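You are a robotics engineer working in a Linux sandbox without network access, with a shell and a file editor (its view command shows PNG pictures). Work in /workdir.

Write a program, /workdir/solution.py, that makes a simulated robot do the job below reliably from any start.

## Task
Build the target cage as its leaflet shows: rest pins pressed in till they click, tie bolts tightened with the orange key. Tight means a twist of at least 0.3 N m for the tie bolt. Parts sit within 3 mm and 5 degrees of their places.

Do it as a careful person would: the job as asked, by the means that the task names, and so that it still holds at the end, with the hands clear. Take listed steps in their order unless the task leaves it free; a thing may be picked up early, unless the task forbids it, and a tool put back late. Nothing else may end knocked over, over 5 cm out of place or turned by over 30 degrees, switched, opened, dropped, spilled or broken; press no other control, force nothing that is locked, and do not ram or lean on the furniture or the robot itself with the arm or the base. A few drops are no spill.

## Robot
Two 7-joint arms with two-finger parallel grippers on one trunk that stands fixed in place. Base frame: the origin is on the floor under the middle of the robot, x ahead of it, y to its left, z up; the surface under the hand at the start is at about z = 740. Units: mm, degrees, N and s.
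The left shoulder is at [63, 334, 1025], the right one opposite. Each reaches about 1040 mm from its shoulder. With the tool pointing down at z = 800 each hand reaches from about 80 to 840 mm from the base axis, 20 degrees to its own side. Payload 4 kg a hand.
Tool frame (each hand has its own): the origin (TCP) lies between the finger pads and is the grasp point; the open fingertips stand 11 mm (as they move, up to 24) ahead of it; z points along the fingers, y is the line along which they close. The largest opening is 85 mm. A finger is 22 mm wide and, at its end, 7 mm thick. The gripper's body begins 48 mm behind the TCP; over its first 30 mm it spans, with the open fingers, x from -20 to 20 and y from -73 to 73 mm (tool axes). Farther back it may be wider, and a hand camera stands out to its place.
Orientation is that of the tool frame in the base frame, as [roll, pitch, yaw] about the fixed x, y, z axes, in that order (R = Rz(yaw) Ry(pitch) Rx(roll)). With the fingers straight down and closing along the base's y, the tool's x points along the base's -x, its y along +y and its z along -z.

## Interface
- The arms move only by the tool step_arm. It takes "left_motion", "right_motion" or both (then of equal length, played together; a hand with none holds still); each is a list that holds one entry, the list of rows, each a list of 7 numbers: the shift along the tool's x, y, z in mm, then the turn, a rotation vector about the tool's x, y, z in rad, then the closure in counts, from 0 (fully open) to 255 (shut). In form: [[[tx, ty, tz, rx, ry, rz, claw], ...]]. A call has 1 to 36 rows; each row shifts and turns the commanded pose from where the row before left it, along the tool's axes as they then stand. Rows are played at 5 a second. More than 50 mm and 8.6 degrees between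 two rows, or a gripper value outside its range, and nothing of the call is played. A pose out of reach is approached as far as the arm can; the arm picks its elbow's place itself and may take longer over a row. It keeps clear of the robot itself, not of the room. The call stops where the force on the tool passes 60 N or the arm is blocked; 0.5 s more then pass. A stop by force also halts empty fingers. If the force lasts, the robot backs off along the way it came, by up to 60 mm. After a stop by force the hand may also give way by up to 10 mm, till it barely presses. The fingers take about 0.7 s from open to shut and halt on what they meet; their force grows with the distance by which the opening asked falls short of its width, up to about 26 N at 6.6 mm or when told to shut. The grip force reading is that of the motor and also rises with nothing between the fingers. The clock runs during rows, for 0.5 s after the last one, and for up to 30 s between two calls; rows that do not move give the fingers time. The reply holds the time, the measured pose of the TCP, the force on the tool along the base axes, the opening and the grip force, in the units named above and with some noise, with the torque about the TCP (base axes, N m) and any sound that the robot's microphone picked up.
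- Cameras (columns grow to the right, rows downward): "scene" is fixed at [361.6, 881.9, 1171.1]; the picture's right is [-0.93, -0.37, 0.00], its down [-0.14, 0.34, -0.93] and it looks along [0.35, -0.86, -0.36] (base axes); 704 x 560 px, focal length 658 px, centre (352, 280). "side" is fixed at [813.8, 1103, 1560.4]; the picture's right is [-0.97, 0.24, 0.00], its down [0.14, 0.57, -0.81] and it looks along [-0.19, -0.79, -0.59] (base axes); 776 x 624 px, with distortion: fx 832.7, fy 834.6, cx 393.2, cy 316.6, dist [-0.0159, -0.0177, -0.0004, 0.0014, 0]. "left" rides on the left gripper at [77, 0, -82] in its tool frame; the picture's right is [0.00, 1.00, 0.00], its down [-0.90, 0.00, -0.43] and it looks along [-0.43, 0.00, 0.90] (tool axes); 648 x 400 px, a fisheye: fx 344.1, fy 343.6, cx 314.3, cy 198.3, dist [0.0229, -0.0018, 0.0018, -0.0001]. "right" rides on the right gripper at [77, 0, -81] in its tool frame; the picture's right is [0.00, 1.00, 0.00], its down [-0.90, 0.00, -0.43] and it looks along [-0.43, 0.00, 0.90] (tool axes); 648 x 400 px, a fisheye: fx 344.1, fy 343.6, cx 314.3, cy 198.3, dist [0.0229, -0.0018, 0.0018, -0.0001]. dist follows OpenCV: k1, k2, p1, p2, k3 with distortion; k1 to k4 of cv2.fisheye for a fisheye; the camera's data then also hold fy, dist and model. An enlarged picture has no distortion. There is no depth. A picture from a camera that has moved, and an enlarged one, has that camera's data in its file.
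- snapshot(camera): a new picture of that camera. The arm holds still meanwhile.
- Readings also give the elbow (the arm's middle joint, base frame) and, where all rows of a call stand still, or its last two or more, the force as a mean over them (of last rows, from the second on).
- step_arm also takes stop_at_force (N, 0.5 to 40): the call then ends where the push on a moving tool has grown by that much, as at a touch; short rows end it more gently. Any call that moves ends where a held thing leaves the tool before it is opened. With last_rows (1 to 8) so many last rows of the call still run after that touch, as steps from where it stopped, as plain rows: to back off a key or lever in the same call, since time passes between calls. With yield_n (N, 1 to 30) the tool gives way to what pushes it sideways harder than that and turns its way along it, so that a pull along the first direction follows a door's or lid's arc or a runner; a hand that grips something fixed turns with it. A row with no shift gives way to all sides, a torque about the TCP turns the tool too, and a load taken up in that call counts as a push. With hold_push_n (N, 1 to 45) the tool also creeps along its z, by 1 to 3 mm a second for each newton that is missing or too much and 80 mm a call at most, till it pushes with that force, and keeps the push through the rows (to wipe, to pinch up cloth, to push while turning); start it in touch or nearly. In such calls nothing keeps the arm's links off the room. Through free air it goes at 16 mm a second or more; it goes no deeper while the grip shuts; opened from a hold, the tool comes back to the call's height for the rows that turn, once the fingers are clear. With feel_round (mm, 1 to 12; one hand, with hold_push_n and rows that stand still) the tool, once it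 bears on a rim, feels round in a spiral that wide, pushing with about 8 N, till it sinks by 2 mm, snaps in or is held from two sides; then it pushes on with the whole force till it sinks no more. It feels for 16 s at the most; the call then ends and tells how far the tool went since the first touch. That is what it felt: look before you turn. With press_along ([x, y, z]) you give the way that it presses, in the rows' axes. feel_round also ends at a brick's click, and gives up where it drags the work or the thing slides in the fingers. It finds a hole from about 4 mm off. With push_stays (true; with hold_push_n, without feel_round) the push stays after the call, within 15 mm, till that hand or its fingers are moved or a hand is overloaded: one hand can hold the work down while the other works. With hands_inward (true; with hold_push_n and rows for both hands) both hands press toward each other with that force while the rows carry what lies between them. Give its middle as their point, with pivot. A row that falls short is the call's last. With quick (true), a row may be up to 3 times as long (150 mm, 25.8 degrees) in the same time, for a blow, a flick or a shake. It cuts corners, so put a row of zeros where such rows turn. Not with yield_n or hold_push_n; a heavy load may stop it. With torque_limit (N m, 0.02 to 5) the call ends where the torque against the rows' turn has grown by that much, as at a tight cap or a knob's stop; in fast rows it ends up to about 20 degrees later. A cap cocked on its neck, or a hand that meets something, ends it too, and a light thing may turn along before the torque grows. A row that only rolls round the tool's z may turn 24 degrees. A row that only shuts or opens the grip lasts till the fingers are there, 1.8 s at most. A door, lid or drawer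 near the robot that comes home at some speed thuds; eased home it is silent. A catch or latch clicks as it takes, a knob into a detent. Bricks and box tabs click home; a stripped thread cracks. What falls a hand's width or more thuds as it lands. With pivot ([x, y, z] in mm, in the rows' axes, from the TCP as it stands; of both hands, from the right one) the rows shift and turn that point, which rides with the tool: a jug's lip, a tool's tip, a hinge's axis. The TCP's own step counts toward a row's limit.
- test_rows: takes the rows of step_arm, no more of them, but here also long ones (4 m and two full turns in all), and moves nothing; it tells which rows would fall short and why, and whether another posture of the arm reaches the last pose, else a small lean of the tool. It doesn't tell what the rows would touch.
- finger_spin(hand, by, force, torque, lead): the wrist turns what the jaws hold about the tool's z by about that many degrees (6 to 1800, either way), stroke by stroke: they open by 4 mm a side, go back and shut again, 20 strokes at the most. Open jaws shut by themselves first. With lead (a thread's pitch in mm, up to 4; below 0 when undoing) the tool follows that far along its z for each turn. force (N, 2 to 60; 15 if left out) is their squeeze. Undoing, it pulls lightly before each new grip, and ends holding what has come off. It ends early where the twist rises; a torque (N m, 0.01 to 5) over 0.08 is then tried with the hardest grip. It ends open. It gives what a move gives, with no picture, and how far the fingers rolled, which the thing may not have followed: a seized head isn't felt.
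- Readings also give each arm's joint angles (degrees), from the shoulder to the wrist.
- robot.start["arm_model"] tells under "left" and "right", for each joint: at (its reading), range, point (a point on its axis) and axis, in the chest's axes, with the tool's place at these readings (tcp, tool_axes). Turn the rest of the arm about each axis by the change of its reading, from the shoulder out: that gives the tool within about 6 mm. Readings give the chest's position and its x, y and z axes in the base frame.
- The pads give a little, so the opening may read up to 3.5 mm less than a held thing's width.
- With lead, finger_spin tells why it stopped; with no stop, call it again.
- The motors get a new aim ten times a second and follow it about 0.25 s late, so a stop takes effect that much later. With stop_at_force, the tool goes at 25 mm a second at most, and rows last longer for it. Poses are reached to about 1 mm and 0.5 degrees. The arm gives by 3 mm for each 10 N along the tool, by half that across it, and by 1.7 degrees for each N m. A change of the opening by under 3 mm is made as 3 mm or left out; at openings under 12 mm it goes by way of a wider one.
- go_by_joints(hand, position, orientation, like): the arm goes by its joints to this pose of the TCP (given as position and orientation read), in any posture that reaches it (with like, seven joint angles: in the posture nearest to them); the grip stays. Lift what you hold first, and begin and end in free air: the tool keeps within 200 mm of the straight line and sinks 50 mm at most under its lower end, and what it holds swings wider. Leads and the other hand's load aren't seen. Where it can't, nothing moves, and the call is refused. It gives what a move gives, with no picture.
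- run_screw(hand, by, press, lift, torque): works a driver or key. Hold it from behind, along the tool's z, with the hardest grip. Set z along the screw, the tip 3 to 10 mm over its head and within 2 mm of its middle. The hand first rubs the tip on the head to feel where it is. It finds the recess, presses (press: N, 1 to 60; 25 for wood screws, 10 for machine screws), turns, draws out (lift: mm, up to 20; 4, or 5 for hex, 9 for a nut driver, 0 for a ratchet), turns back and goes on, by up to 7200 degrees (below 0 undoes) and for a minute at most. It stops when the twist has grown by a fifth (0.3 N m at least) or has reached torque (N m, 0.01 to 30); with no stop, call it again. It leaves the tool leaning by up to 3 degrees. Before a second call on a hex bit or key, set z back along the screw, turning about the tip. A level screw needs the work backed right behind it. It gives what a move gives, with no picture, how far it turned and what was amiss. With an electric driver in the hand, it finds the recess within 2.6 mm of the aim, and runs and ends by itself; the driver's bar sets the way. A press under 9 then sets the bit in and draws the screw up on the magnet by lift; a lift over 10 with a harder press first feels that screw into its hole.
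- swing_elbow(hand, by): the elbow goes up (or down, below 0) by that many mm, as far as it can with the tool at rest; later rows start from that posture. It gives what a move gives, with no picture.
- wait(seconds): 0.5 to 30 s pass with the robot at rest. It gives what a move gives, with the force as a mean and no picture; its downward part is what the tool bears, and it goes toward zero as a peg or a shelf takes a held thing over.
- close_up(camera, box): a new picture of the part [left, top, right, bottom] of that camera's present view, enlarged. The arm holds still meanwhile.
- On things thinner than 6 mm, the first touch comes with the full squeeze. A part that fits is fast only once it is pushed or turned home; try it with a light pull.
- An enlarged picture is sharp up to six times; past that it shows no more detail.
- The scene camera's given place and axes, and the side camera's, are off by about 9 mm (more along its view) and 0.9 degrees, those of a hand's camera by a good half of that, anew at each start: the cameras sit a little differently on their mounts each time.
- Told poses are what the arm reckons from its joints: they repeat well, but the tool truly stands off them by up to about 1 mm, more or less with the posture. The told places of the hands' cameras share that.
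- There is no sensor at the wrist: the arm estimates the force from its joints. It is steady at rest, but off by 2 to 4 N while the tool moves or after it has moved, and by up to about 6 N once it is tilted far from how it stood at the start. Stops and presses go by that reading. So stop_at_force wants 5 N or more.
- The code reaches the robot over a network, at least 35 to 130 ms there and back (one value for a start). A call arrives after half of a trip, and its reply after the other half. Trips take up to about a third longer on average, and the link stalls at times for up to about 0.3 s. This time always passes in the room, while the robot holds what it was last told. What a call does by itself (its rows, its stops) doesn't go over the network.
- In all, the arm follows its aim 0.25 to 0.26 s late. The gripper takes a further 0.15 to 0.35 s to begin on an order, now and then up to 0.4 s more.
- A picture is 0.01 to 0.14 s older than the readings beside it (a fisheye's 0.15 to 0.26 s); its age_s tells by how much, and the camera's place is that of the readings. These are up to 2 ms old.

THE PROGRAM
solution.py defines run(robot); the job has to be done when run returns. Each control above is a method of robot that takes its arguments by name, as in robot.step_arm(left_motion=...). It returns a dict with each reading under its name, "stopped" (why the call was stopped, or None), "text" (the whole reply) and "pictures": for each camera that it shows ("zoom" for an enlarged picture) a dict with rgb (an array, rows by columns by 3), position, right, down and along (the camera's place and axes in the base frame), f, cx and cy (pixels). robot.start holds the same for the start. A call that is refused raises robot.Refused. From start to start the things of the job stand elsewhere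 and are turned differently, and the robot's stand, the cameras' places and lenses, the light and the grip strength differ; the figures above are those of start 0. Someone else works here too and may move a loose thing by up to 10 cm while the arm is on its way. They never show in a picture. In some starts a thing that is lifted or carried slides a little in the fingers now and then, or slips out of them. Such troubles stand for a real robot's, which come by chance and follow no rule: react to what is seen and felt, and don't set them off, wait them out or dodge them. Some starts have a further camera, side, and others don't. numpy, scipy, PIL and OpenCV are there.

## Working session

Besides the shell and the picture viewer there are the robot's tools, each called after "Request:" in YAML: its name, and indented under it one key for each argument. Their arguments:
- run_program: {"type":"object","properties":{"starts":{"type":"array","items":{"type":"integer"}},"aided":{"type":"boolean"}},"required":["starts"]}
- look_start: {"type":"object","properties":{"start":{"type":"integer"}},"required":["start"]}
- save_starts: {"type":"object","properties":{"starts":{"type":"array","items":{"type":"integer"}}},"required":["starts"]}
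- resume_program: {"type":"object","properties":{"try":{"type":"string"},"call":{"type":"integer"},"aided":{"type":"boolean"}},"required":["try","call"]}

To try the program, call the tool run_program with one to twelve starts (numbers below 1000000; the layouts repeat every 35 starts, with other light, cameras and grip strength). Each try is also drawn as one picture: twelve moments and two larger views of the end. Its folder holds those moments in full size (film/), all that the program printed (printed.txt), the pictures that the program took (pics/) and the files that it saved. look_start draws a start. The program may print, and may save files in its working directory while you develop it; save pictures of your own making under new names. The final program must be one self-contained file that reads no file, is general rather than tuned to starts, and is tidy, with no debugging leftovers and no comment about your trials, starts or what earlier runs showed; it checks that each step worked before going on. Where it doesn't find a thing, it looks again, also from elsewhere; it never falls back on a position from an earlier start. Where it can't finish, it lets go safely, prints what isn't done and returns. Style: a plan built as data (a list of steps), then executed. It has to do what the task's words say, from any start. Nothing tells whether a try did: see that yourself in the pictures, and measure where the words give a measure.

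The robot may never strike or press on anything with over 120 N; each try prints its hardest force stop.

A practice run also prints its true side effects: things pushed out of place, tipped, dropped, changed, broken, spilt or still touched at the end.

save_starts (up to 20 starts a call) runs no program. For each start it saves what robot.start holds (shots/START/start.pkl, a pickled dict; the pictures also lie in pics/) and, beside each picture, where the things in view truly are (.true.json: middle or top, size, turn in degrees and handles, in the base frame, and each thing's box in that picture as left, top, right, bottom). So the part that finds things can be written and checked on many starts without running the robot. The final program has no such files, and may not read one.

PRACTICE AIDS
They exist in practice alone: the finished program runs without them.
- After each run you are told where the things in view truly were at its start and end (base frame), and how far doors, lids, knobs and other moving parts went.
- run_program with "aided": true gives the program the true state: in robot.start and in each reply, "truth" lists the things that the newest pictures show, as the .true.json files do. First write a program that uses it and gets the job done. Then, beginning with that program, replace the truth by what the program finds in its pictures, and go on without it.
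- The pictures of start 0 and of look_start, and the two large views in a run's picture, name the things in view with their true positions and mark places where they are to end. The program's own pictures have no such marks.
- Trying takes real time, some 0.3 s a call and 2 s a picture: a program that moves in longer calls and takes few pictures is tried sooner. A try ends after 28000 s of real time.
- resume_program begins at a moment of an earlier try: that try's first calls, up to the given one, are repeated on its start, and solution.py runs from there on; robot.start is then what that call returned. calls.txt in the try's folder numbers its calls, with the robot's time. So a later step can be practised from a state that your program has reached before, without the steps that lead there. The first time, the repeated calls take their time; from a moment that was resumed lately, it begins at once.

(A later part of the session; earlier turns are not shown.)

```bash
cd /workdir; cat src/h_moves.py src/i_looking.py
```

```text
# ---------------------------------------------------------------- choosing how to take and put a part

TILTS = np.arange(-35.0, 66, 5)
ROOM_COSTS = (np.inf, 1.5, 0.3, 0.0)
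TAKE_PLAY, RELEASE_PLAY = 12, 9


@dataclass
class Hold:
    """A way to take a part: the grip, which way round the hand is, and its tilt."""
    grip: Grip
    way: float
    tilt: float

    def tool(self, kind, T):
        """The tool's pose for a part at T: the pads as deep as its floor allows. None if that is too little."""
        point = carry(T, self.grip.point)
        headroom = self.grip.headroom or point[2] - carry(T, kind.shape.hull)[:, 2].min() - 2.0
        cos, sin = np.cos(np.radians(self.tilt)), np.sin(np.radians(self.tilt))
        side = 11 - (11 - np.clip(1.5 * headroom / (cos + abs(sin)), 5, 11)) * min(1.0, abs(self.tilt) / 15)
        depth = min(11.0, (headroom - side * abs(sin)) / cos)
        pads = pose((np.sign(sin) * (side - 11), 0, finger_tip(self.grip.width) - depth))
        heading = azimuth(T[:3, :3] @ self.grip.across) + self.way
        return tool_pose(point, heading, self.tilt) @ inverse(pads) if depth > 2.2 else None

    def held(self, T, tool):
        """The part's pose in the tool frame, once the pads have squared it."""
        local = inverse(tool) @ T
        across, point = local[:3, :3] @ self.grip.across, carry(local, self.grip.point)
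        squaring = twisted(np.eye(4), np.r_[0, 0, 0, np.cross(across, (0, np.sign(across[1]), 0))])
        return pose(point) @ squaring @ inverse(pose(point)) @ local


@dataclass
class Move:
    cost: float
    arm: Arm
    thing: Thing
    hold: Hold
    take: np.ndarray
    place: tuple
    put: np.ndarray


def pose_of(place):
    """A place is a holder and a pose that counts from it, or None and a pose in the base frame."""
    holder, local = place
    return local if holder is None else holder.pose @ local


def ways_to_take(kind, T, tilts=TILTS):
    """(hold, tool pose, pose in the hand) for a part at T."""
    for grip in kind.grips:
        slack = 0.14 if len(kind.likenesses) > 12 else 0.28
        if abs(T[2, :3] @ grip.across) < slack and grip.leans[0] <= off_plumb(T) <= grip.leans[1]:
            for way, tilt in itertools.product((90, -90), tilts):
                hold = Hold(grip, way, tilt)
                tool = hold.tool(kind, T)
                if tool is not None:
                    held = hold.held(T, tool)
                    x, _, z = carry(held, kind.shape.skin(7.0)).T
                    if np.all(z > np.maximum(-72, -22 - 0.8 * np.maximum(np.abs(x) - 25, 0))):
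                        yield hold, tool, held


def room_cost(relief, tool, width, play):
    hand = hand_shape(round(width + play), round(width))
    if relief.gap(carry(tool, hand.hull), 0) < 0.8:
        return np.inf
    return ROOM_COSTS[relief.room(carry(tool, hand.skin(7.0)))]


def posture_costs(arm, tools, lift):
    """Strain and awkwardness of tool poses from which the hand has to rise by lift."""
    tilt = np.degrees(np.arcsin(np.clip(tools[..., 2, 0], -1, 1)))
    fit = (np.abs(tools[..., 2, 1]) < 0.3) & (tools[..., 2, 2] < -0.3) & (tilt > -40)
    lifted = tools.copy()
    lifted[..., 2, 3] += lift
    costs = np.full(fit.shape, np.inf)
    costs[fit] = np.maximum(arm.strain(tools[fit]), arm.strain(lifted[fit])) + ((tilt[fit] - 12) / 55) ** 2
    return costs + 0.25 * (np.abs(tilt - 39) < 12)


def entry_depth(relief, kind, T):
    """How far above T a part first meets what it sits in or on."""
    return max(0.0, -float(relief.gap(carry(T, kind.shape.skin(3.0)), 0)))


def moves(bench, arms, thing, places, without=(), tilts=TILTS):
    """Ways, the best first, for the (arm, cost) pairs to bring the thing to one of the places."""
    kind, ways = thing.kind, list(ways_to_take(thing.kind, thing.pose, tilts))
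    others = Relief(bench.table, [other for other in bench.loose() if other is not thing and other not in without])
    goals = [pose_of(place) for place in places]
    free = [k for k, goal in enumerate(goals) if others.gap(carry(raised(goal, 3), kind.shape.skin(7.0)), 0) > 0]
    if not ways or not free:
        return
    relief = bench.relief([thing, *without])
    takes, helds = (np.array([way[k] for way in ways]) for k in (1, 2))
    puts = np.array([goals[k] for k in free])[:, None] @ np.linalg.inv(helds)
    lifts = [entry_depth(relief, kind, T) + 45 for T in (thing.pose, goals[free[0]])]
    awkward = np.array([way[0].grip.cost for way in ways])
    bounds = np.array([cost + awkward + posture_costs(arm, takes, lifts[0]) + posture_costs(arm, puts, lifts[1])
                       for arm, cost in arms])
    known, queue = {}, []

    def room(tool, width, play):
        key = tool.round(1).tobytes(), width, play
        if key not in known:
            known[key] = room_cost(relief, tool, width, play)
        return known[key]

    for flat in np.argsort(bounds, axis=None)[:np.isfinite(bounds).sum()]:
        a, g, w = np.unravel_index(flat, bounds.shape)
        while queue and queue[0][0] <= bounds[a, g, w]:
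            yield heapq.heappop(queue)[2]
        hold = ways[w][0]
        cost = bounds[a, g, w] + room(takes[w], hold.grip.width, TAKE_PLAY)
        if np.isfinite(cost):
            cost += room(puts[g, w], hold.grip.width, RELEASE_PLAY)
        if np.isfinite(cost):
            heapq.heappush(queue, (cost, flat, Move(cost, arms[a][0], thing, hold, takes[w], places[free[g]], puts[g, w])))
    yield from (entry[2] for entry in sorted(queue))


def can_take(arms, thing, relief, most):
    """Whether some arm can take the thing, with a room cost of at most this."""
    ways = list(ways_to_take(thing.kind, thing.pose))
    if not ways:
        return False
    takes = np.array([way[1] for way in ways])
    costs = np.min([posture_costs(arm, takes, 45) for arm in arms], 0)
    return any(room_cost(relief, takes[k], ways[k][0].grip.width, TAKE_PLAY) <= most
               for k in np.argsort(costs)[:np.isfinite(costs).sum()])


def places_at(holder, kind, local, spins=None):
    return [(holder, local @ likeness) for likeness in spins or kind.likenesses]


def free_holes(bench, kind):
    """Places in the rack or the stand where a part of this kind can wait."""
    spins = [spin @ flip for spin in turns("z", range(0, 360, 30)) for flip in turns("x", (0, 180))] if kind is POST else None
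    return [place for holder in bench.all(RACK) + bench.all(STAND) for other, local in holder.kind.holes
            if other is kind and bench.occupant(holder, local) is None for place in places_at(holder, kind, local, spins)]


def free_spots(bench, thing, count=30):
    """Places on the table or the stand, between the fixtures and away from the plate, where the thing can lie for a while."""
    kind, plate = thing.kind, bench.the(PLATE)
    border = ConvexHull(np.vstack(bench.ground)[:, :2]).equations
    relief = bench.relief([thing])
    rests = [attitude @ likeness for attitude in kind.attitudes if round(lean(attitude)) % 90 == 0
             for likeness in kind.likenesses]
    rest = kind.resting(max(rests, key=lambda T: T[2, :3] @ thing.pose[2, :3]), 0)
    outline = carry(rest, kind.shape.skin(7.0)) * (1, 1, 0)
    grid = plate.pose[:2, 3] + np.mgrid[-400:401:20, -400:401:20].reshape(2, -1).T
    grid = grid[(grid @ border[:, :2].T + border[:, 2]).max(1) < -15]
    options = []
    for yaw in range(0, 180, 15):
        points = carry(turn("z", yaw), outline[:: max(1, len(outline) // 60)]) + np.c_[grid, np.zeros(len(grid))][:, None]
        floor = relief.height(points, 0).min(1)
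        to_plate = np.maximum(np.abs(carry(inverse(plate.pose), points)[..., :2]) - (100, 55), 0)
        to_plate = np.linalg.norm(to_plate, axis=-1).min(1)
        on_table = (points[..., :2] @ border[:, :2].T + border[:, 2]).max((1, 2)) < 0
        clear = sum(relief.height(points + 14 * level(angle), 2).max(1) < floor + 1 for angle in range(0, 360, 45))
        usable = on_table & (relief.height(points, 2).max(1) < floor + 1) & (floor < bench.table + 13) & (to_plate > 50)
        costs = (8 - clear) / 3 - np.minimum(to_plate, 110) / 40 + np.linalg.norm(grid - thing.pose[:2, 3], axis=1) / 400
        options += [(costs[k], upright((*grid[k], floor[k]), yaw)) for k in np.flatnonzero(usable)]
    chosen = []
    for _, T in sorted(options, key=lambda option: option[0]):
        if len(chosen) < count and all(distance(T, S) > 45 or abs(wrap(yaw_of(T) - yaw_of(S), 180)) > 20 for S in chosen):
            chosen.append(T)
    return [(None, T @ half @ rest) for T in chosen for half in turns("z", (0, 180))]


# ---------------------------------------------------------------- moving about and looking

# Spots to look at, from the plate's middle (outward, left), with the hand's turn from outward and its tilt.
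SURVEY = [(-170, -130, 0, 25), (-20, -190, -45, 25), (30, -20, 0, 50), (-20, -20, 70, 45), (-130, 30, 55, 20),
          (-190, 190, 0, 25), (-10, 130, -70, 45), (110, 230, 0, 45), (-10, 260, 45, 25), (-100, 90, -50, 15)]
WIDER_SURVEY = [(160, 300, 25, 55), (-120, 300, -60, 35), (60, 140, 30, 35), (-250, 60, 0, 10), (-200, -220, 50, 35),
                (60, -250, 10, 50), (90, 20, -45, 40), (-60, 420, 0, 35), (170, 420, -20, 50), (-80, -330, -20, 30)]
# Views of the plate by which a camera is seated: the turns and tilts that will do for each.
FAR_SIGHTS = [((-80, -60, -40), (25, 15, 35)), ((-30, -10), (35, 25)), ((0, 15, -15), (55, 48)), ((30, 10, -10), (0, 10, 20)),
              ((80, 60, 40), (25, 15, 35))]
CLOSE_SIGHTS = [((-85, -65, -45, -25), (20, 30, 10)), ((0, 15, -15), (50, 40)), ((85, 65, 45, 25), (20, 30, 10))]
LOWEST_TRAVEL = 68.0


class Lookout:
    """Moves the arms through free air and keeps the bench up to date with what their cameras show."""

    def __init__(self, robot):
        self.robot, self.bench = robot, Bench()
        self.arms = [Arm(robot, "right"), Arm(robot, "left")]
        self.usable, self.active, self.home = self.arms, None, None

    def relief(self, without=()):
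        """With room for the things that are still to be found."""
        lacking = any(self.bench.missing(kind) for kind in (RACK, LEAFLET, *PARTS))
        unseen = Thing(UNSEEN, self.bench_frame())
        return self.bench.relief(without, [unseen] * lacking)

    def bench_frame(self):
        """On the table where the plate first stood, x pointing away from the robot."""
        return upright((*self.home[:2, 3], self.bench.table), azimuth(self.home[:3, 3]))

    def way_to(self, arm, goal, opening):
        points = hand_points(max(opening, arm.opening), min(opening, arm.opening))
        if arm.load:
            points = np.vstack([points, carry(arm.held, arm.load.kind.shape.skin(7.0))])
        way = route(arm, arm.aim, goal, self.relief([arm.load]), points, self.bench.table + LOWEST_TRAVEL)
        return way and way[1]

    def call_on(self, arm):
        if self.active is not arm:
            self.park(next(other for other in self.arms if other is not arm))
            self.active = arm

    def travel(self, arm, goal, opening=None):
        """Goes there over all things, with the other arm out of the way; False if the arm can't."""
        self.call_on(arm)
        way = self.way_to(arm, goal, arm.opening if opening is None else opening)
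        if not way or not arm.can_follow(way):
            return False
        if not arm.glide(way, opening):
            raise Trouble(f"the {arm.name} arm did not get through: {arm.reading['stopped'] or 'it fell short'}")
        return True

    def park(self, arm):
        if distance(arm.aim, arm.rest) > 5:
            way = self.way_to(arm, arm.rest, arm.opening)
            if not (way and arm.can_follow(way) and arm.glide(way)):
                self.unwind(arm)

    def unwind(self, arm):
        """Back to the resting pose by the joints, from high up."""
        arm.glide(between(arm.aim, raised(arm.aim, max(5.0, self.bench.table + 330 - arm.aim[2, 3]))))
        arm.swing_to(arm.rest)

    def watch(self, arms, point, turns, tilts, span, points=None, screens=()):
        """(arm, view) of the point by the first of the arms that gets to see it; None if none does."""
        for arm in arms:
            for goal in itertools.islice(vantages(arm, point, turns, tilts, span, self.relief(), screens), 5):
                if self.travel(arm, goal, WIDE_OPEN):
                    return arm, arm.look(points)
        return None

    def watch_spots(self, spots):
        """(arm, view) for each spot that can be seen; the arm that is out goes first."""
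        points = [carry(self.bench_frame(), (x, y, 20)) for x, y, _, _ in spots]
        orders = [sorted(self.usable, key=lambda arm: np.linalg.norm(point - arm.shoulder) + arm.side * (60 - y))
                  for point, (_, y, _, _) in zip(points, spots)]
        seen = []
        for arms, point, (_, _, by, tilt) in sorted(zip(orders, points, spots), key=lambda job: job[0][0] is not self.active):
            seen.append(self.watch(arms, point, (by, 0.7 * by, 0.4 * by), (tilt, tilt + 10, tilt + 20), 320))
        return [sight for sight in seen if sight]

    def find_plate(self):
        """Roughly, from the pictures at the start, else from where the arms can look."""
        def views():
            pictures = self.robot.start["pictures"]
            yield from (View(pictures[name]) for name in ("right", "left", "side", "scene") if name in pictures)
            for arm, heading in itertools.product(self.arms, (0, -40, 40)):
                arm.glide(between(arm.aim, tool_pose(arm.shoulder + level(heading) * 430 + UP * 90, heading, 20)))
                yield arm.look()

        for view in views():
            T = find_fixture(self.bench, PLATE, [view], pose((550, -100, 0)), (450, 750), range(0, 360, 5), slack=5)
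            if T is not None:
                self.home = self.bench.add(PLATE, T).pose
                self.usable = [arm for arm in self.arms if np.linalg.norm((T[:3, 3] - arm.shoulder)[:2]) < 900]
                return
        raise Trouble("the base plate is not to be seen")

    def sight_plate(self, arm, turns, tilts, span):
        """(view, fit) of the bare plate, or None."""
        plate = self.bench.the(PLATE)
        yaws = yaw_of(plate.pose) + np.arange(-44, 45, 4)
        sight = self.watch([arm], plate.pose[:3, 3], turns, tilts, span, carry(plate.pose, 1.15 * PLATE.shape.hull))
        if sight is None:
            return None
        view, screens = sight[1], self.bench.screens([plate])
        T = find_fixture(self.bench, PLATE, [view], plate.pose, (170, 130), yaws, slack=4)
        if T is not None:
            fit = fit_shape(PLATE.shape, T, [view], spread(6, 10, 1, 3), 6.0, screens)
            fit = fit_shape(PLATE.shape, fit.pose, [view], spread(10, 10, 2, 5), 2.0, screens)
            if DEBUG: DEBUG("sight", fit)
            if fit.merit > 0.7 and fit.count > 150:
                return view, fit
        T = find_fixture(self.bench, PLATE, [arm.look()], plate.pose, (260, 220), yaws, slack=4)
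        plate.pose = plate.pose if T is None else T
        return None

    def seat_camera(self, arm, sights, span):
        """Works out how the arm's camera sits; gives the plate's pose as this arm finds it, or None."""
        sightings = []
        for _ in range(2):
            sightings += filter(None, [self.sight_plate(arm, turns, tilts, span) for turns, tilts in sights])
            while len(sightings) > len(sights) // 2 + 0.5:
                correction, mounting, T, discords = seat_camera(sightings, arm.mounting)
                if DEBUG: DEBUG("seat", arm, correction, T, discords)
                if max(discords) < 8:
                    arm.mount, arm.mounting = arm.mount @ correction, mounting
                    return T
                del sightings[int(np.argmax(discords))]
        return None

    def seat_cameras(self, sights, span):
        """Seats the cameras and makes the arms agree on the plate's place; gives the arms for which that worked."""
        plate, seated = self.bench.the(PLATE), []
        for arm in sorted(self.usable, key=lambda arm: arm is not self.active):
            T = self.seat_camera(arm, sights, span)
            if T is None:
                continue
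            if seated and distance(plate.pose, T) < 6:
                arm.shift_frame(plate.pose[:3, 3] - T[:3, 3])
            else:
                plate.pose, self.bench.table = upright(T[:3, 3], yaw_of(T)), T[2, 3] - PLATE_THICKNESS
            seated.append(arm)
        return seated

    def survey(self):
        """Finds all things, and how the cameras sit on the hands."""
        self.find_plate()
        self.usable = self.seat_cameras(FAR_SIGHTS, 300)
        if not self.usable:
            raise Trouble("no camera gets a good view of the plate")
        views = [view for _, view in self.watch_spots(SURVEY)]
        self.search(views, [WIDER_SURVEY[k:k + 3] for k in range(0, len(WIDER_SURVEY), 3)])
        self.seat_cameras(CLOSE_SIGHTS, 185)
        self.home = self.bench.the(PLATE).pose
        self.bench.ground = [carry(thing.pose, thing.kind.shape.hull) for thing in self.bench.things
                             if thing.kind in (PLATE, RACK, STAND, LONG_BAR, SHORT_BAR)]

    def lacking(self):
        return [kind.name for kind in (RACK, LEAFLET, *PARTS) if self.bench.missing(kind)]

    def search(self, views, rounds):
        """Goes over the views, and then over more and more spots, till nothing is missing."""
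        review(self.bench, views, self.bench_frame(), False)
        for spots in [[], *rounds]:
            if self.lacking():
                views = views + [view for _, view in self.watch_spots(spots)]
                review(self.bench, views, self.bench_frame(), True)
        if self.lacking():
            raise Trouble("not to be found: " + ", ".join(self.lacking()))

    def look_again(self, point):
        """After a surprise: looks round the point, and farther if anything is missing then."""
        arms = sorted(self.usable, key=lambda arm: arm is not self.active)
        x, y, _ = carry(inverse(self.bench_frame()), point)
        point = carry(self.bench_frame(), (min(x, 110), y, 25))
        sights = [self.watch(arms, point, (by, 0.6 * by, 0.3 * by), (tilt, tilt + 12, tilt + 24), 280)
                  for by, tilt in ((-65, 35), (0, 45), (0, 10), (65, 35))]
        rounds = [SURVEY[:5], SURVEY[5:], WIDER_SURVEY[:5], WIDER_SURVEY[5:]]
        self.search([view for _, view in filter(None, sights)], rounds)
```

```bash
cd /workdir; cat src/j_handling.py src/k_building.py
```

```text
# ---------------------------------------------------------------- taking and putting

TOUCH, PUSH_LIMIT = 7.0, 30.0
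SIGHT_HEIGHT = 14.0
FEELERS = [(0, 0), (1.2, 0), (-1.2, 0), (0, 1.2), (0, -1.2)]
HOME_WITHIN = 2.5


def around(kind, T, margin=8.0):
    """Points that a picture has to take in to show the thing."""
    return np.vstack([carry(T, kind.shape.hull[::3]) + margin * np.array(way) for way in itertools.product((1, -1), repeat=3)])


def hover_over(kind, T, tool):
    """The tool lifted clear of the part, which it then sees between its fingers."""
    top, tips = carry(T, kind.shape.hull)[:, 2].max(), carry(tool, hand_shape(30).hull)[:, 2].min()
    return raised(tool, np.clip(top + 14 - tips, 32, 70))


def differ(A, B, mm, degrees):
    return distance(A, B) > mm or np.degrees(np.linalg.norm(twist_between(A, B)[3:])) > degrees


class Handler(Lookout):
    """Takes parts and puts them in places, with a look before each and a look after."""

    def __init__(self, robot):
        super().__init__(robot)
        self.focus, self.bad_takes = None, []

    def go(self, arm, goal, opening=None):
        if not self.travel(arm, goal, opening):
            raise Trouble(f"the {arm.name} arm can't get there")

    def is_bad(self, move):
        """Whether much the same take has gone wrong before."""
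        return any(arm is move.arm and not differ(move.take, T, 12, 14) for arm, T in self.bad_takes)

    def can_do(self, move):
        """Whether the arm can follow the whole move from where it is."""
        arm, kind, goal, width = move.arm, move.thing.kind, pose_of(move.place), move.hold.grip.width
        if self.is_bad(move):
            return False
        hover, relief = hover_over(kind, move.thing.pose, move.take), self.relief([move.thing])
        sight = raised(move.put, entry_depth(relief, kind, goal) + SIGHT_HEIGHT)
        points = np.vstack([hand_points(width), carry(inverse(move.put) @ goal, kind.shape.skin(7.0))])
        onward = route(arm, move.take, sight, relief, points, self.bench.table + LOWEST_TRAVEL)
        way = onward and self.way_to(arm, hover, width + TAKE_PLAY)
        if not way:
            return False
        self.call_on(arm)
        return arm.can_follow([*way, move.take, *onward[1], move.put])

    def study(self, arm, points, holder, without):
        """Pictures of the points and of the holder, whose pose is brought up to date; gives them and that pose as seen."""
        views = [arm.look(points)]
        if arm.load:
            self.fit_load(arm, views[0])
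        if holder is None:
            return views, np.eye(4)
        views.append(arm.look(carry(holder.pose, holder.kind.shape.hull)))
        shape = assembly(holder.kind, self.bench.contents(holder, [without]))
        screens = self.bench.screens([other for other in self.bench.family(holder) if other is not without])
        fit = fit_shape(shape, holder.pose, views, spread(3, 0.7, 0.25, 2), 4.0, screens)
        if DEBUG: DEBUG("holder", holder.kind.name, fit.merit, fit.count, fit.pose[:3, 3] - holder.pose[:3, 3], yaw_of(fit.pose), lean(fit.pose))
        if fit.merit < 0.55:
            raise Trouble(f"the {holder.kind.name} is not where it was")
        holder.pose = upright((*fit.pose[:2, 3], holder.pose[2, 3]), yaw_of(fit.pose))
        return views, fit.pose

    def fit_load(self, arm, view):
        """Finds how the thing sits in the fingers; it may have slid or swung between the pads."""
        thing, tool = arm.load, view.screens[0][1]
        pivot = pose((0, 0, finger_tip(arm.opening) - 8))

        def best(swings, slides, reach, firm=False):
            prior = known_to((reach / 2, 0.3, reach / 2), (0.7, reach, 0.7), tool[:3, :3]) + firm * spread(99, 0.6, 99, 99)
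            guesses = [tool @ pose((x, 0, z)) @ pivot @ turn("y", swing) @ inverse(pivot) @ arm.held
                       for swing in swings for x, z in slides]
            return max((fit_shape(thing.kind.shape, guess, [view], prior, reach) for guess in guesses), key=lambda f: f.merit)

        fit = best([0], [(0, 0)], 3.0, firm=thing.kind is PIN)
        for swings, slides in (((0, -5, 5), (0, -5, 5)), (range(-60, 61, 10), (0, -8, 8, -16, 16))):
            if fit.merit < (0.78 if len(slides) < 4 else 0.6):
                fit = max(fit, best(swings, list(itertools.product(slides, slides[:3])), 4.0), key=lambda f: f.merit)
        if DEBUG: DEBUG("load", thing.kind.name, fit.merit, fit.count, twist_between(arm.held, inverse(tool) @ fit.pose) * (1, 1, 1, 57.3, 57.3, 57.3))
        if fit.merit > 0.5:
            arm.held = inverse(tool) @ fit.pose
        thing.pose = tool @ arm.held

    def grasp(self, move):
        """Shuts the fingers on the thing. False if a close look shows that it lies otherwise than the move supposed."""
        arm, thing, hold = move.arm, move.thing, move.hold
        kind, width, self.focus = thing.kind, hold.grip.width, thing.pose[:3, 3]
        self.go(arm, hover_over(kind, thing.pose, move.take), width + TAKE_PLAY)
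        view, screens = arm.look(around(kind, thing.pose)), self.bench.screens([thing])
        prior = spread(3, 0.5 if kind is PIN else 1.2, 2, 8)
        fit = max((fit_shape(kind.shape, thing.pose, [view], prior, reach, screens) for reach in (3.0, 7.0)),
                  key=lambda fit: fit.merit)
        if fit.merit < 0.85 and kind is POST:
            fit = recognise(kind, [fit.pose @ double for double in kind.doubles], [view], screens, prior, 3.0)
        if DEBUG: DEBUG("take", kind.name, arm.name, hold.tilt, fit.merit, fit.count, twist_between(thing.pose, fit.pose) * (1, 1, 1, 57.3, 57.3, 57.3))
        if fit.merit < 0.6:
            self.bench.things.remove(thing)
            raise Trouble(f"the {kind.name} is not where it was")
        thing.pose = standing(fit.pose)
        take = hold.tool(kind, thing.pose)
        if take is None or differ(take, move.take, 6, 14) or \
                room_cost(self.relief([thing]), take, width, TAKE_PLAY) == np.inf:
            return False
        self.bad_takes.append((arm, take))
        arm.glide(between(arm.aim, raised(take, arm.aim[2, 3] - take[2, 3])))
        arm.creep(take, TOUCH + 1, 4.0)
        if arm.tool[2, 3] > take[2, 3] + 3:
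            raise Trouble(f"something is in the way of the fingers at the {kind.name}")
        arm.grip(SHUT)
        if DEBUG: DEBUG("grip", arm.opening, arm.tool[:3, 3] - take[:3, 3])
        if not -3.6 < arm.opening - width < 2.0:
            raise Trouble(f"the fingers did not get the {kind.name}")
        self.bad_takes.pop()
        arm.load, arm.held = thing, hold.held(thing.pose, arm.tool)
        return True

    def take(self, move):
        if not self.grasp(move):
            return False
        arm, thing = move.arm, move.thing
        depth = entry_depth(self.relief([thing]), thing.kind, thing.pose)
        thing.local, thing.holder, thing.seated = thing.pose, None, False
        if not arm.creep(raised(arm.tool, depth + 5), 20, 5.0):
            raise Trouble(f"the {thing.kind.name} does not come away: {arm.reading['stopped']}")
        return True

    def can_put(self, arm, place, relief):
        tool = pose_of(place) @ inverse(arm.held)
        return np.isfinite(posture_costs(arm, tool[None], 30)[0] + room_cost(relief, tool, arm.opening, RELEASE_PLAY))

    def hover_with(self, arm, places):
        """Brings what the arm holds over the first of the places that it can; gives that place."""
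        relief = self.relief([arm.load])
        for place in itertools.islice((place for place in places if self.can_put(arm, place, relief)), 8):
            entry = entry_depth(relief, arm.load.kind, pose_of(place))
            sight = raised(pose_of(place) @ inverse(arm.held), entry + SIGHT_HEIGHT)
            if not differ(sight, arm.aim, 20, 12):
                arm.glide(between(arm.aim, sight, 10, 3))
            elif not self.travel(arm, sight):
                continue
            return place, entry
        raise Trouble(f"the {arm.load.kind.name} can't be brought to its place as it sits in the fingers")

    def put(self, arm, places):
        """Sets what the arm holds down in one of the places, the first if it can, and lets go."""
        thing, misses = arm.load, 0
        for _ in range(7):
            (holder, local), entry = self.hover_with(arm, places)
            self.focus = arm.tool[:3, 3]
            _, seen = self.study(arm, around(thing.kind, arm.tool @ arm.held), holder, thing)
            tool = seen @ local @ inverse(arm.held)
            if differ(raised(tool, entry + SIGHT_HEIGHT), arm.tool, 8, 2.5) or \
                    not self.can_put(arm, (holder, local), self.relief([thing])):
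                continue
            if self.lower(arm, tool, entry, thing.kind is PIN and holder is self.bench.the(PLATE)):
                thing.holder, thing.local = holder, local
                self.let_go(arm)
                return self.inspect(arm, thing, local)
            arm.creep(raised(tool, entry + SIGHT_HEIGHT), 20, 5.0)
            misses += 1
            if misses == 3:
                break
        raise Trouble(f"the {thing.kind.name} does not go into its place")

    def lower(self, arm, tool, entry, clicks):
        """Feels for the way down to this tool pose, round about it if need be."""
        height, arm.heard = entry, ""
        for x, y in FEELERS:
            target = shifted(tool, carry(turn("z", tool_angles(tool)[0]), (x, y, 0)))
            arm.glide(between(arm.aim, raised(target, min(entry, height + 8) + 3), 8))
            arm.creep(raised(target, -3), TOUCH, 2.0 if height < 30 else 3.0)
            height = first = arm.tool[2, 3] - tool[2, 3]
            if height < entry - 2.5 and (clicks or height > 1.5):
                self.push(arm, target, (9, 16, 23) if clicks else (6,))
                height = arm.tool[2, 3] - tool[2, 3]
            if DEBUG: DEBUG("lower", (x, y), entry, first, height, arm.tool[:2, 3] - target[:2, 3], arm.force, arm.heard)
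            if not arm.holds():
                raise Trouble(f"the {arm.load.kind.name} has left the fingers")
            if height < HOME_WITHIN or "snap" in arm.heard:
                return True
        return False

    @staticmethod
    def push(arm, tool, depths):
        """The arm is springy: it aims deeper and deeper under the pose, till it is there or something snaps home."""
        for depth in depths:
            if "snap" in arm.heard or not arm.play(between(arm.aim, raised(arm.aim, tool[2, 3] - depth - arm.aim[2, 3]), 2.0),
                                                   stop_at_force=PUSH_LIMIT):
                break

    def let_go(self, arm):
        thing, arm.load = arm.load, None
        arm.play([raised(arm.aim, max(0.0, arm.tool[2, 3] - arm.aim[2, 3]))])
        arm.grip(arm.opening + RELEASE_PLAY + 0.5)
        arm.glide(between(arm.aim, hover_over(thing.kind, thing.pose, arm.aim), 15))

    def inspect(self, arm, thing, local):
        """Looks whether the thing is home at this pose in its holder; if it is not, it counts as loose."""
        kind, holder = thing.kind, thing.holder
        views, seen = self.study(arm, around(kind, thing.pose), holder, thing)
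        prior, heights = (spread(1.5, 0.7, 3, 8), [0]) if kind is PIN else (spread(1.2, 2.0, 3, 8), [0, 7])
        fits = [fit_shape(kind.shape, raised(seen @ local, z), views[:1], prior, 3.5, self.bench.screens([thing]))
                for z in heights]
        fit = fits[-1] if fits[-1].merit > fits[0].merit + 0.05 else fits[0]
        error = twist_between(seen @ local, fit.pose)
        if DEBUG: DEBUG("inspect", kind.name, fit.merit, fit.count, error * (1, 1, 1, 57.3, 57.3, 57.3))
        if fit.merit < 0.55:
            self.bench.things.remove(thing)
            raise Trouble(f"the {kind.name} is not where it was put")
        thing.local = inverse(seen) @ fit.pose
        spin = turn("z", -np.degrees(error[5]) * np.sign(local[2, 2]) * (kind in (PIN, BOLT)))
        if holder is None or differ(thing.local @ spin, local, *((HOME_WITHIN, 4.5) if holder.kind is PLATE else (4, 15))):
            thing.local, thing.holder = standing(thing.pose), None
        if holder is self.bench.the(PLATE) and ("snap" in arm.heard if kind is PIN else thing.holder is holder):
            thing.local, thing.holder, thing.seated = local, holder, True

    def carry_out(self, move, places):
        if self.take(move):
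            self.put(move.arm, [move.place, *places])

    def aside(self, thing):
        """Where the thing can wait: lists of places, the better list first."""
        return [places for places in (free_holes(self.bench, thing.kind), free_spots(self.bench, thing)) if places]

    def free_hand(self, arm):
        """After a trouble: lays aside what the arm still holds, and lifts the hand clear."""
        thing = arm.load
        if thing and not arm.holds():
            self.focus, arm.load = arm.tool[:3, 3], None
            self.bench.things.remove(thing)
        for places in self.aside(thing) if arm.load else ():
            thing.pose = arm.tool @ arm.held
            with contextlib.suppress(Trouble):
                return self.put(arm, places)
            if not arm.holds():
                return self.free_hand(arm)
        if arm.load:
            self.set_down(arm)
        if arm.asked_opening == SHUT:
            arm.grip(min(max(arm.opening, 20) + TAKE_PLAY, WIDE_OPEN))
        arm.rise(40)

    def withdraw(self):
        """Leaves both hands empty and clear of the bench."""
        for arm in self.arms if self.home is not None else ():
            with contextlib.suppress(Trouble):
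                if arm.asked_opening == SHUT:
                    self.free_hand(arm)
                self.park(arm)

    def set_down(self, arm):
        """The last resort: lowers what the arm holds onto a free spot in whatever way it hangs, and lets go."""
        thing = arm.load
        thing.pose = arm.tool @ arm.held
        for place in free_spots(self.bench, thing)[::2]:
            T = shifted(thing.pose, pose_of(place)[:3, 3] - middle_of(thing.kind, thing.pose))
            tool = raised(T @ inverse(arm.held), entry_depth(self.relief([thing]), thing.kind, T))
            with contextlib.suppress(Trouble):
                if self.travel(arm, raised(tool, 20)):
                    break
        arm.creep(raised(arm.aim, self.bench.table - arm.aim[2, 3]), TOUCH, 3.0)
        self.focus, thing.pose = arm.tool[:3, 3], arm.tool @ arm.held
        self.let_go(arm)
        self.bench.things.remove(thing)


# ---------------------------------------------------------------- building the cage

class Builder(Handler):
    """Chooses the moves that bring each part to its seat."""

    def arm_costs(self):
        return [(arm, 0.0 if arm is self.active else 0.5) for arm in self.usable]

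    def options(self, things, places, count=25, **more):
        found = [move for thing in things
                 for move in itertools.islice(moves(self.bench, self.arm_costs(), thing, places, **more), count)]
        return sorted(found, key=lambda move: move.cost)

    def leads_on(self, move, places):
        """Whether the thing can go on to one of the places from where the move leaves it."""
        there = Thing(move.thing.kind, *move.place[::-1])
        onward = next(moves(self.bench, self.arm_costs(), there, places, [move.thing]), None)
        return onward is not None and onward.cost < 4

    def via(self, thing, stops, good):
        """The best move of the thing to one of the stops that is good."""
        verdicts = {}
        for move in self.options([thing], stops, 400):
            key = move.place[1].round().tobytes()
            if key not in verdicts and len(verdicts) < 30:
                verdicts[key] = good(move)
            if verdicts.get(key) and self.can_do(move):
                return move
        return None

    def move_toward(self, things, places):
        """(move, its places): straight there, else to a stop where the thing can be taken afresh; None if there is none."""
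        move = next(filter(self.can_do, self.options(things, places)[:60]), None)
        if move:
            return move, places
        holes = free_holes(self.bench, things[0].kind)
        for stage, thing in itertools.product(range(3), things):
            stops = free_spots(self.bench, thing) if stage else holes
            if stage < 2 or (holes and off_plumb(thing.pose) > 20):
                move = self.via(thing, stops, lambda move: self.leads_on(move, holes if stage == 2 else places))
                if move:
                    return move, stops
        return None

    def move_aside(self, thing):
        """(move, its places) to where the thing can still be taken when the cage has grown; None if there is none."""
        plate = self.bench.the(PLATE)
        cage = [Thing(kind, seat, plate) for kind, seats in CAGE[:-1] for seat in seats]
        relief = self.bench.relief([thing], cage)
        for stops in self.aside(thing):
            move = self.via(thing, stops, lambda move: can_take(self.usable, Thing(thing.kind, *move.place[::-1]), relief, 0.3))
            if move:
                return move, stops
        return None

    def clear_round(self, points, spare):
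        """A move aside of the loose part that is nearest to any of the points."""
        def gap(thing):
            return np.linalg.norm((carry(thing.pose, thing.kind.shape.skin(7.0))[:, None] - points)[..., :2], axis=-1).min()

        near = sorted((thing for thing in self.bench.loose() if thing not in spare and gap(thing) < 90), key=gap)
        return next(filter(None, map(self.move_aside, near)), None)

    def hemmed_in(self, kind, seat):
        """The loose parts that could no longer be taken with a part in this seat."""
        newcomer, loose = Thing(kind, seat, self.bench.the(PLATE)), self.bench.loose()
        before, after = self.bench.relief(loose), self.bench.relief(loose, [newcomer])
        return [thing for thing in loose if distance(thing.pose, newcomer.pose) < 250 and
                not can_take(self.usable, thing, after, 0.3) and can_take(self.usable, thing, before, 0.3)]

    def next_move(self, kind, seat):
        """(move, its places) that brings a part to the seat, or nearer to it, or clears the way."""
        plate = self.bench.the(PLATE)
        places, parts = places_at(plate, kind, seat), [thing for thing in self.bench.loose() if thing.kind is kind]
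        if not parts:
            raise Trouble(f"no loose {kind.name} is left")
        hemmed = self.hemmed_in(kind, seat)
        own = [thing for thing in hemmed if thing.kind is kind]
        choices = [functools.partial(self.move_aside, thing) for thing in hemmed if thing not in own[:1]]
        choices += [functools.partial(self.move_toward, own[:1], places), functools.partial(self.move_aside, *own[:1])] * bool(own)
        choices += [functools.partial(self.move_toward, parts, places),
                    functools.partial(self.clear_round, np.array([thing.pose[:3, 3] for thing in parts] +
                                                                 [pose_of(places[0])[:3, 3]]), [])]
        for choice in choices:
            if found := choice():
                return found
        raise Trouble(f"there is no way to bring a {kind.name} to its seat")

    def is_seated(self, kind, seat):
        thing = self.bench.occupant(self.bench.the(PLATE), seat)
        return thing is not None and thing.seated

    def install(self, kind, seat):
        """One more move toward having a part home in the seat."""
        plate = self.bench.the(PLATE)
        thing, places = self.bench.occupant(plate, seat), places_at(plate, kind, seat)
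        if thing is None:
            return self.carry_out(*self.next_move(kind, seat))
        local = min((local for _, local in places), key=lambda T: np.linalg.norm(twist_between(T, thing.local)[3:]))
        move = next(filter(self.can_do, self.options([thing], [(plate, local)])), None)
        if move is None:
            raise Trouble(f"the {kind.name} in the cage is out of reach")
        arm, arm.heard = move.arm, ""
        if kind is not PIN:
            self.go(arm, hover_over(kind, thing.pose, move.take), move.hold.grip.width + TAKE_PLAY)
        elif self.grasp(move):
            before = arm.tool
            self.push(arm, before, (12, 22))
            thing.seated = distance(before, arm.tool) < 2 and arm.holds()
            self.let_go(arm)
        return self.inspect(arm, thing, local)
```

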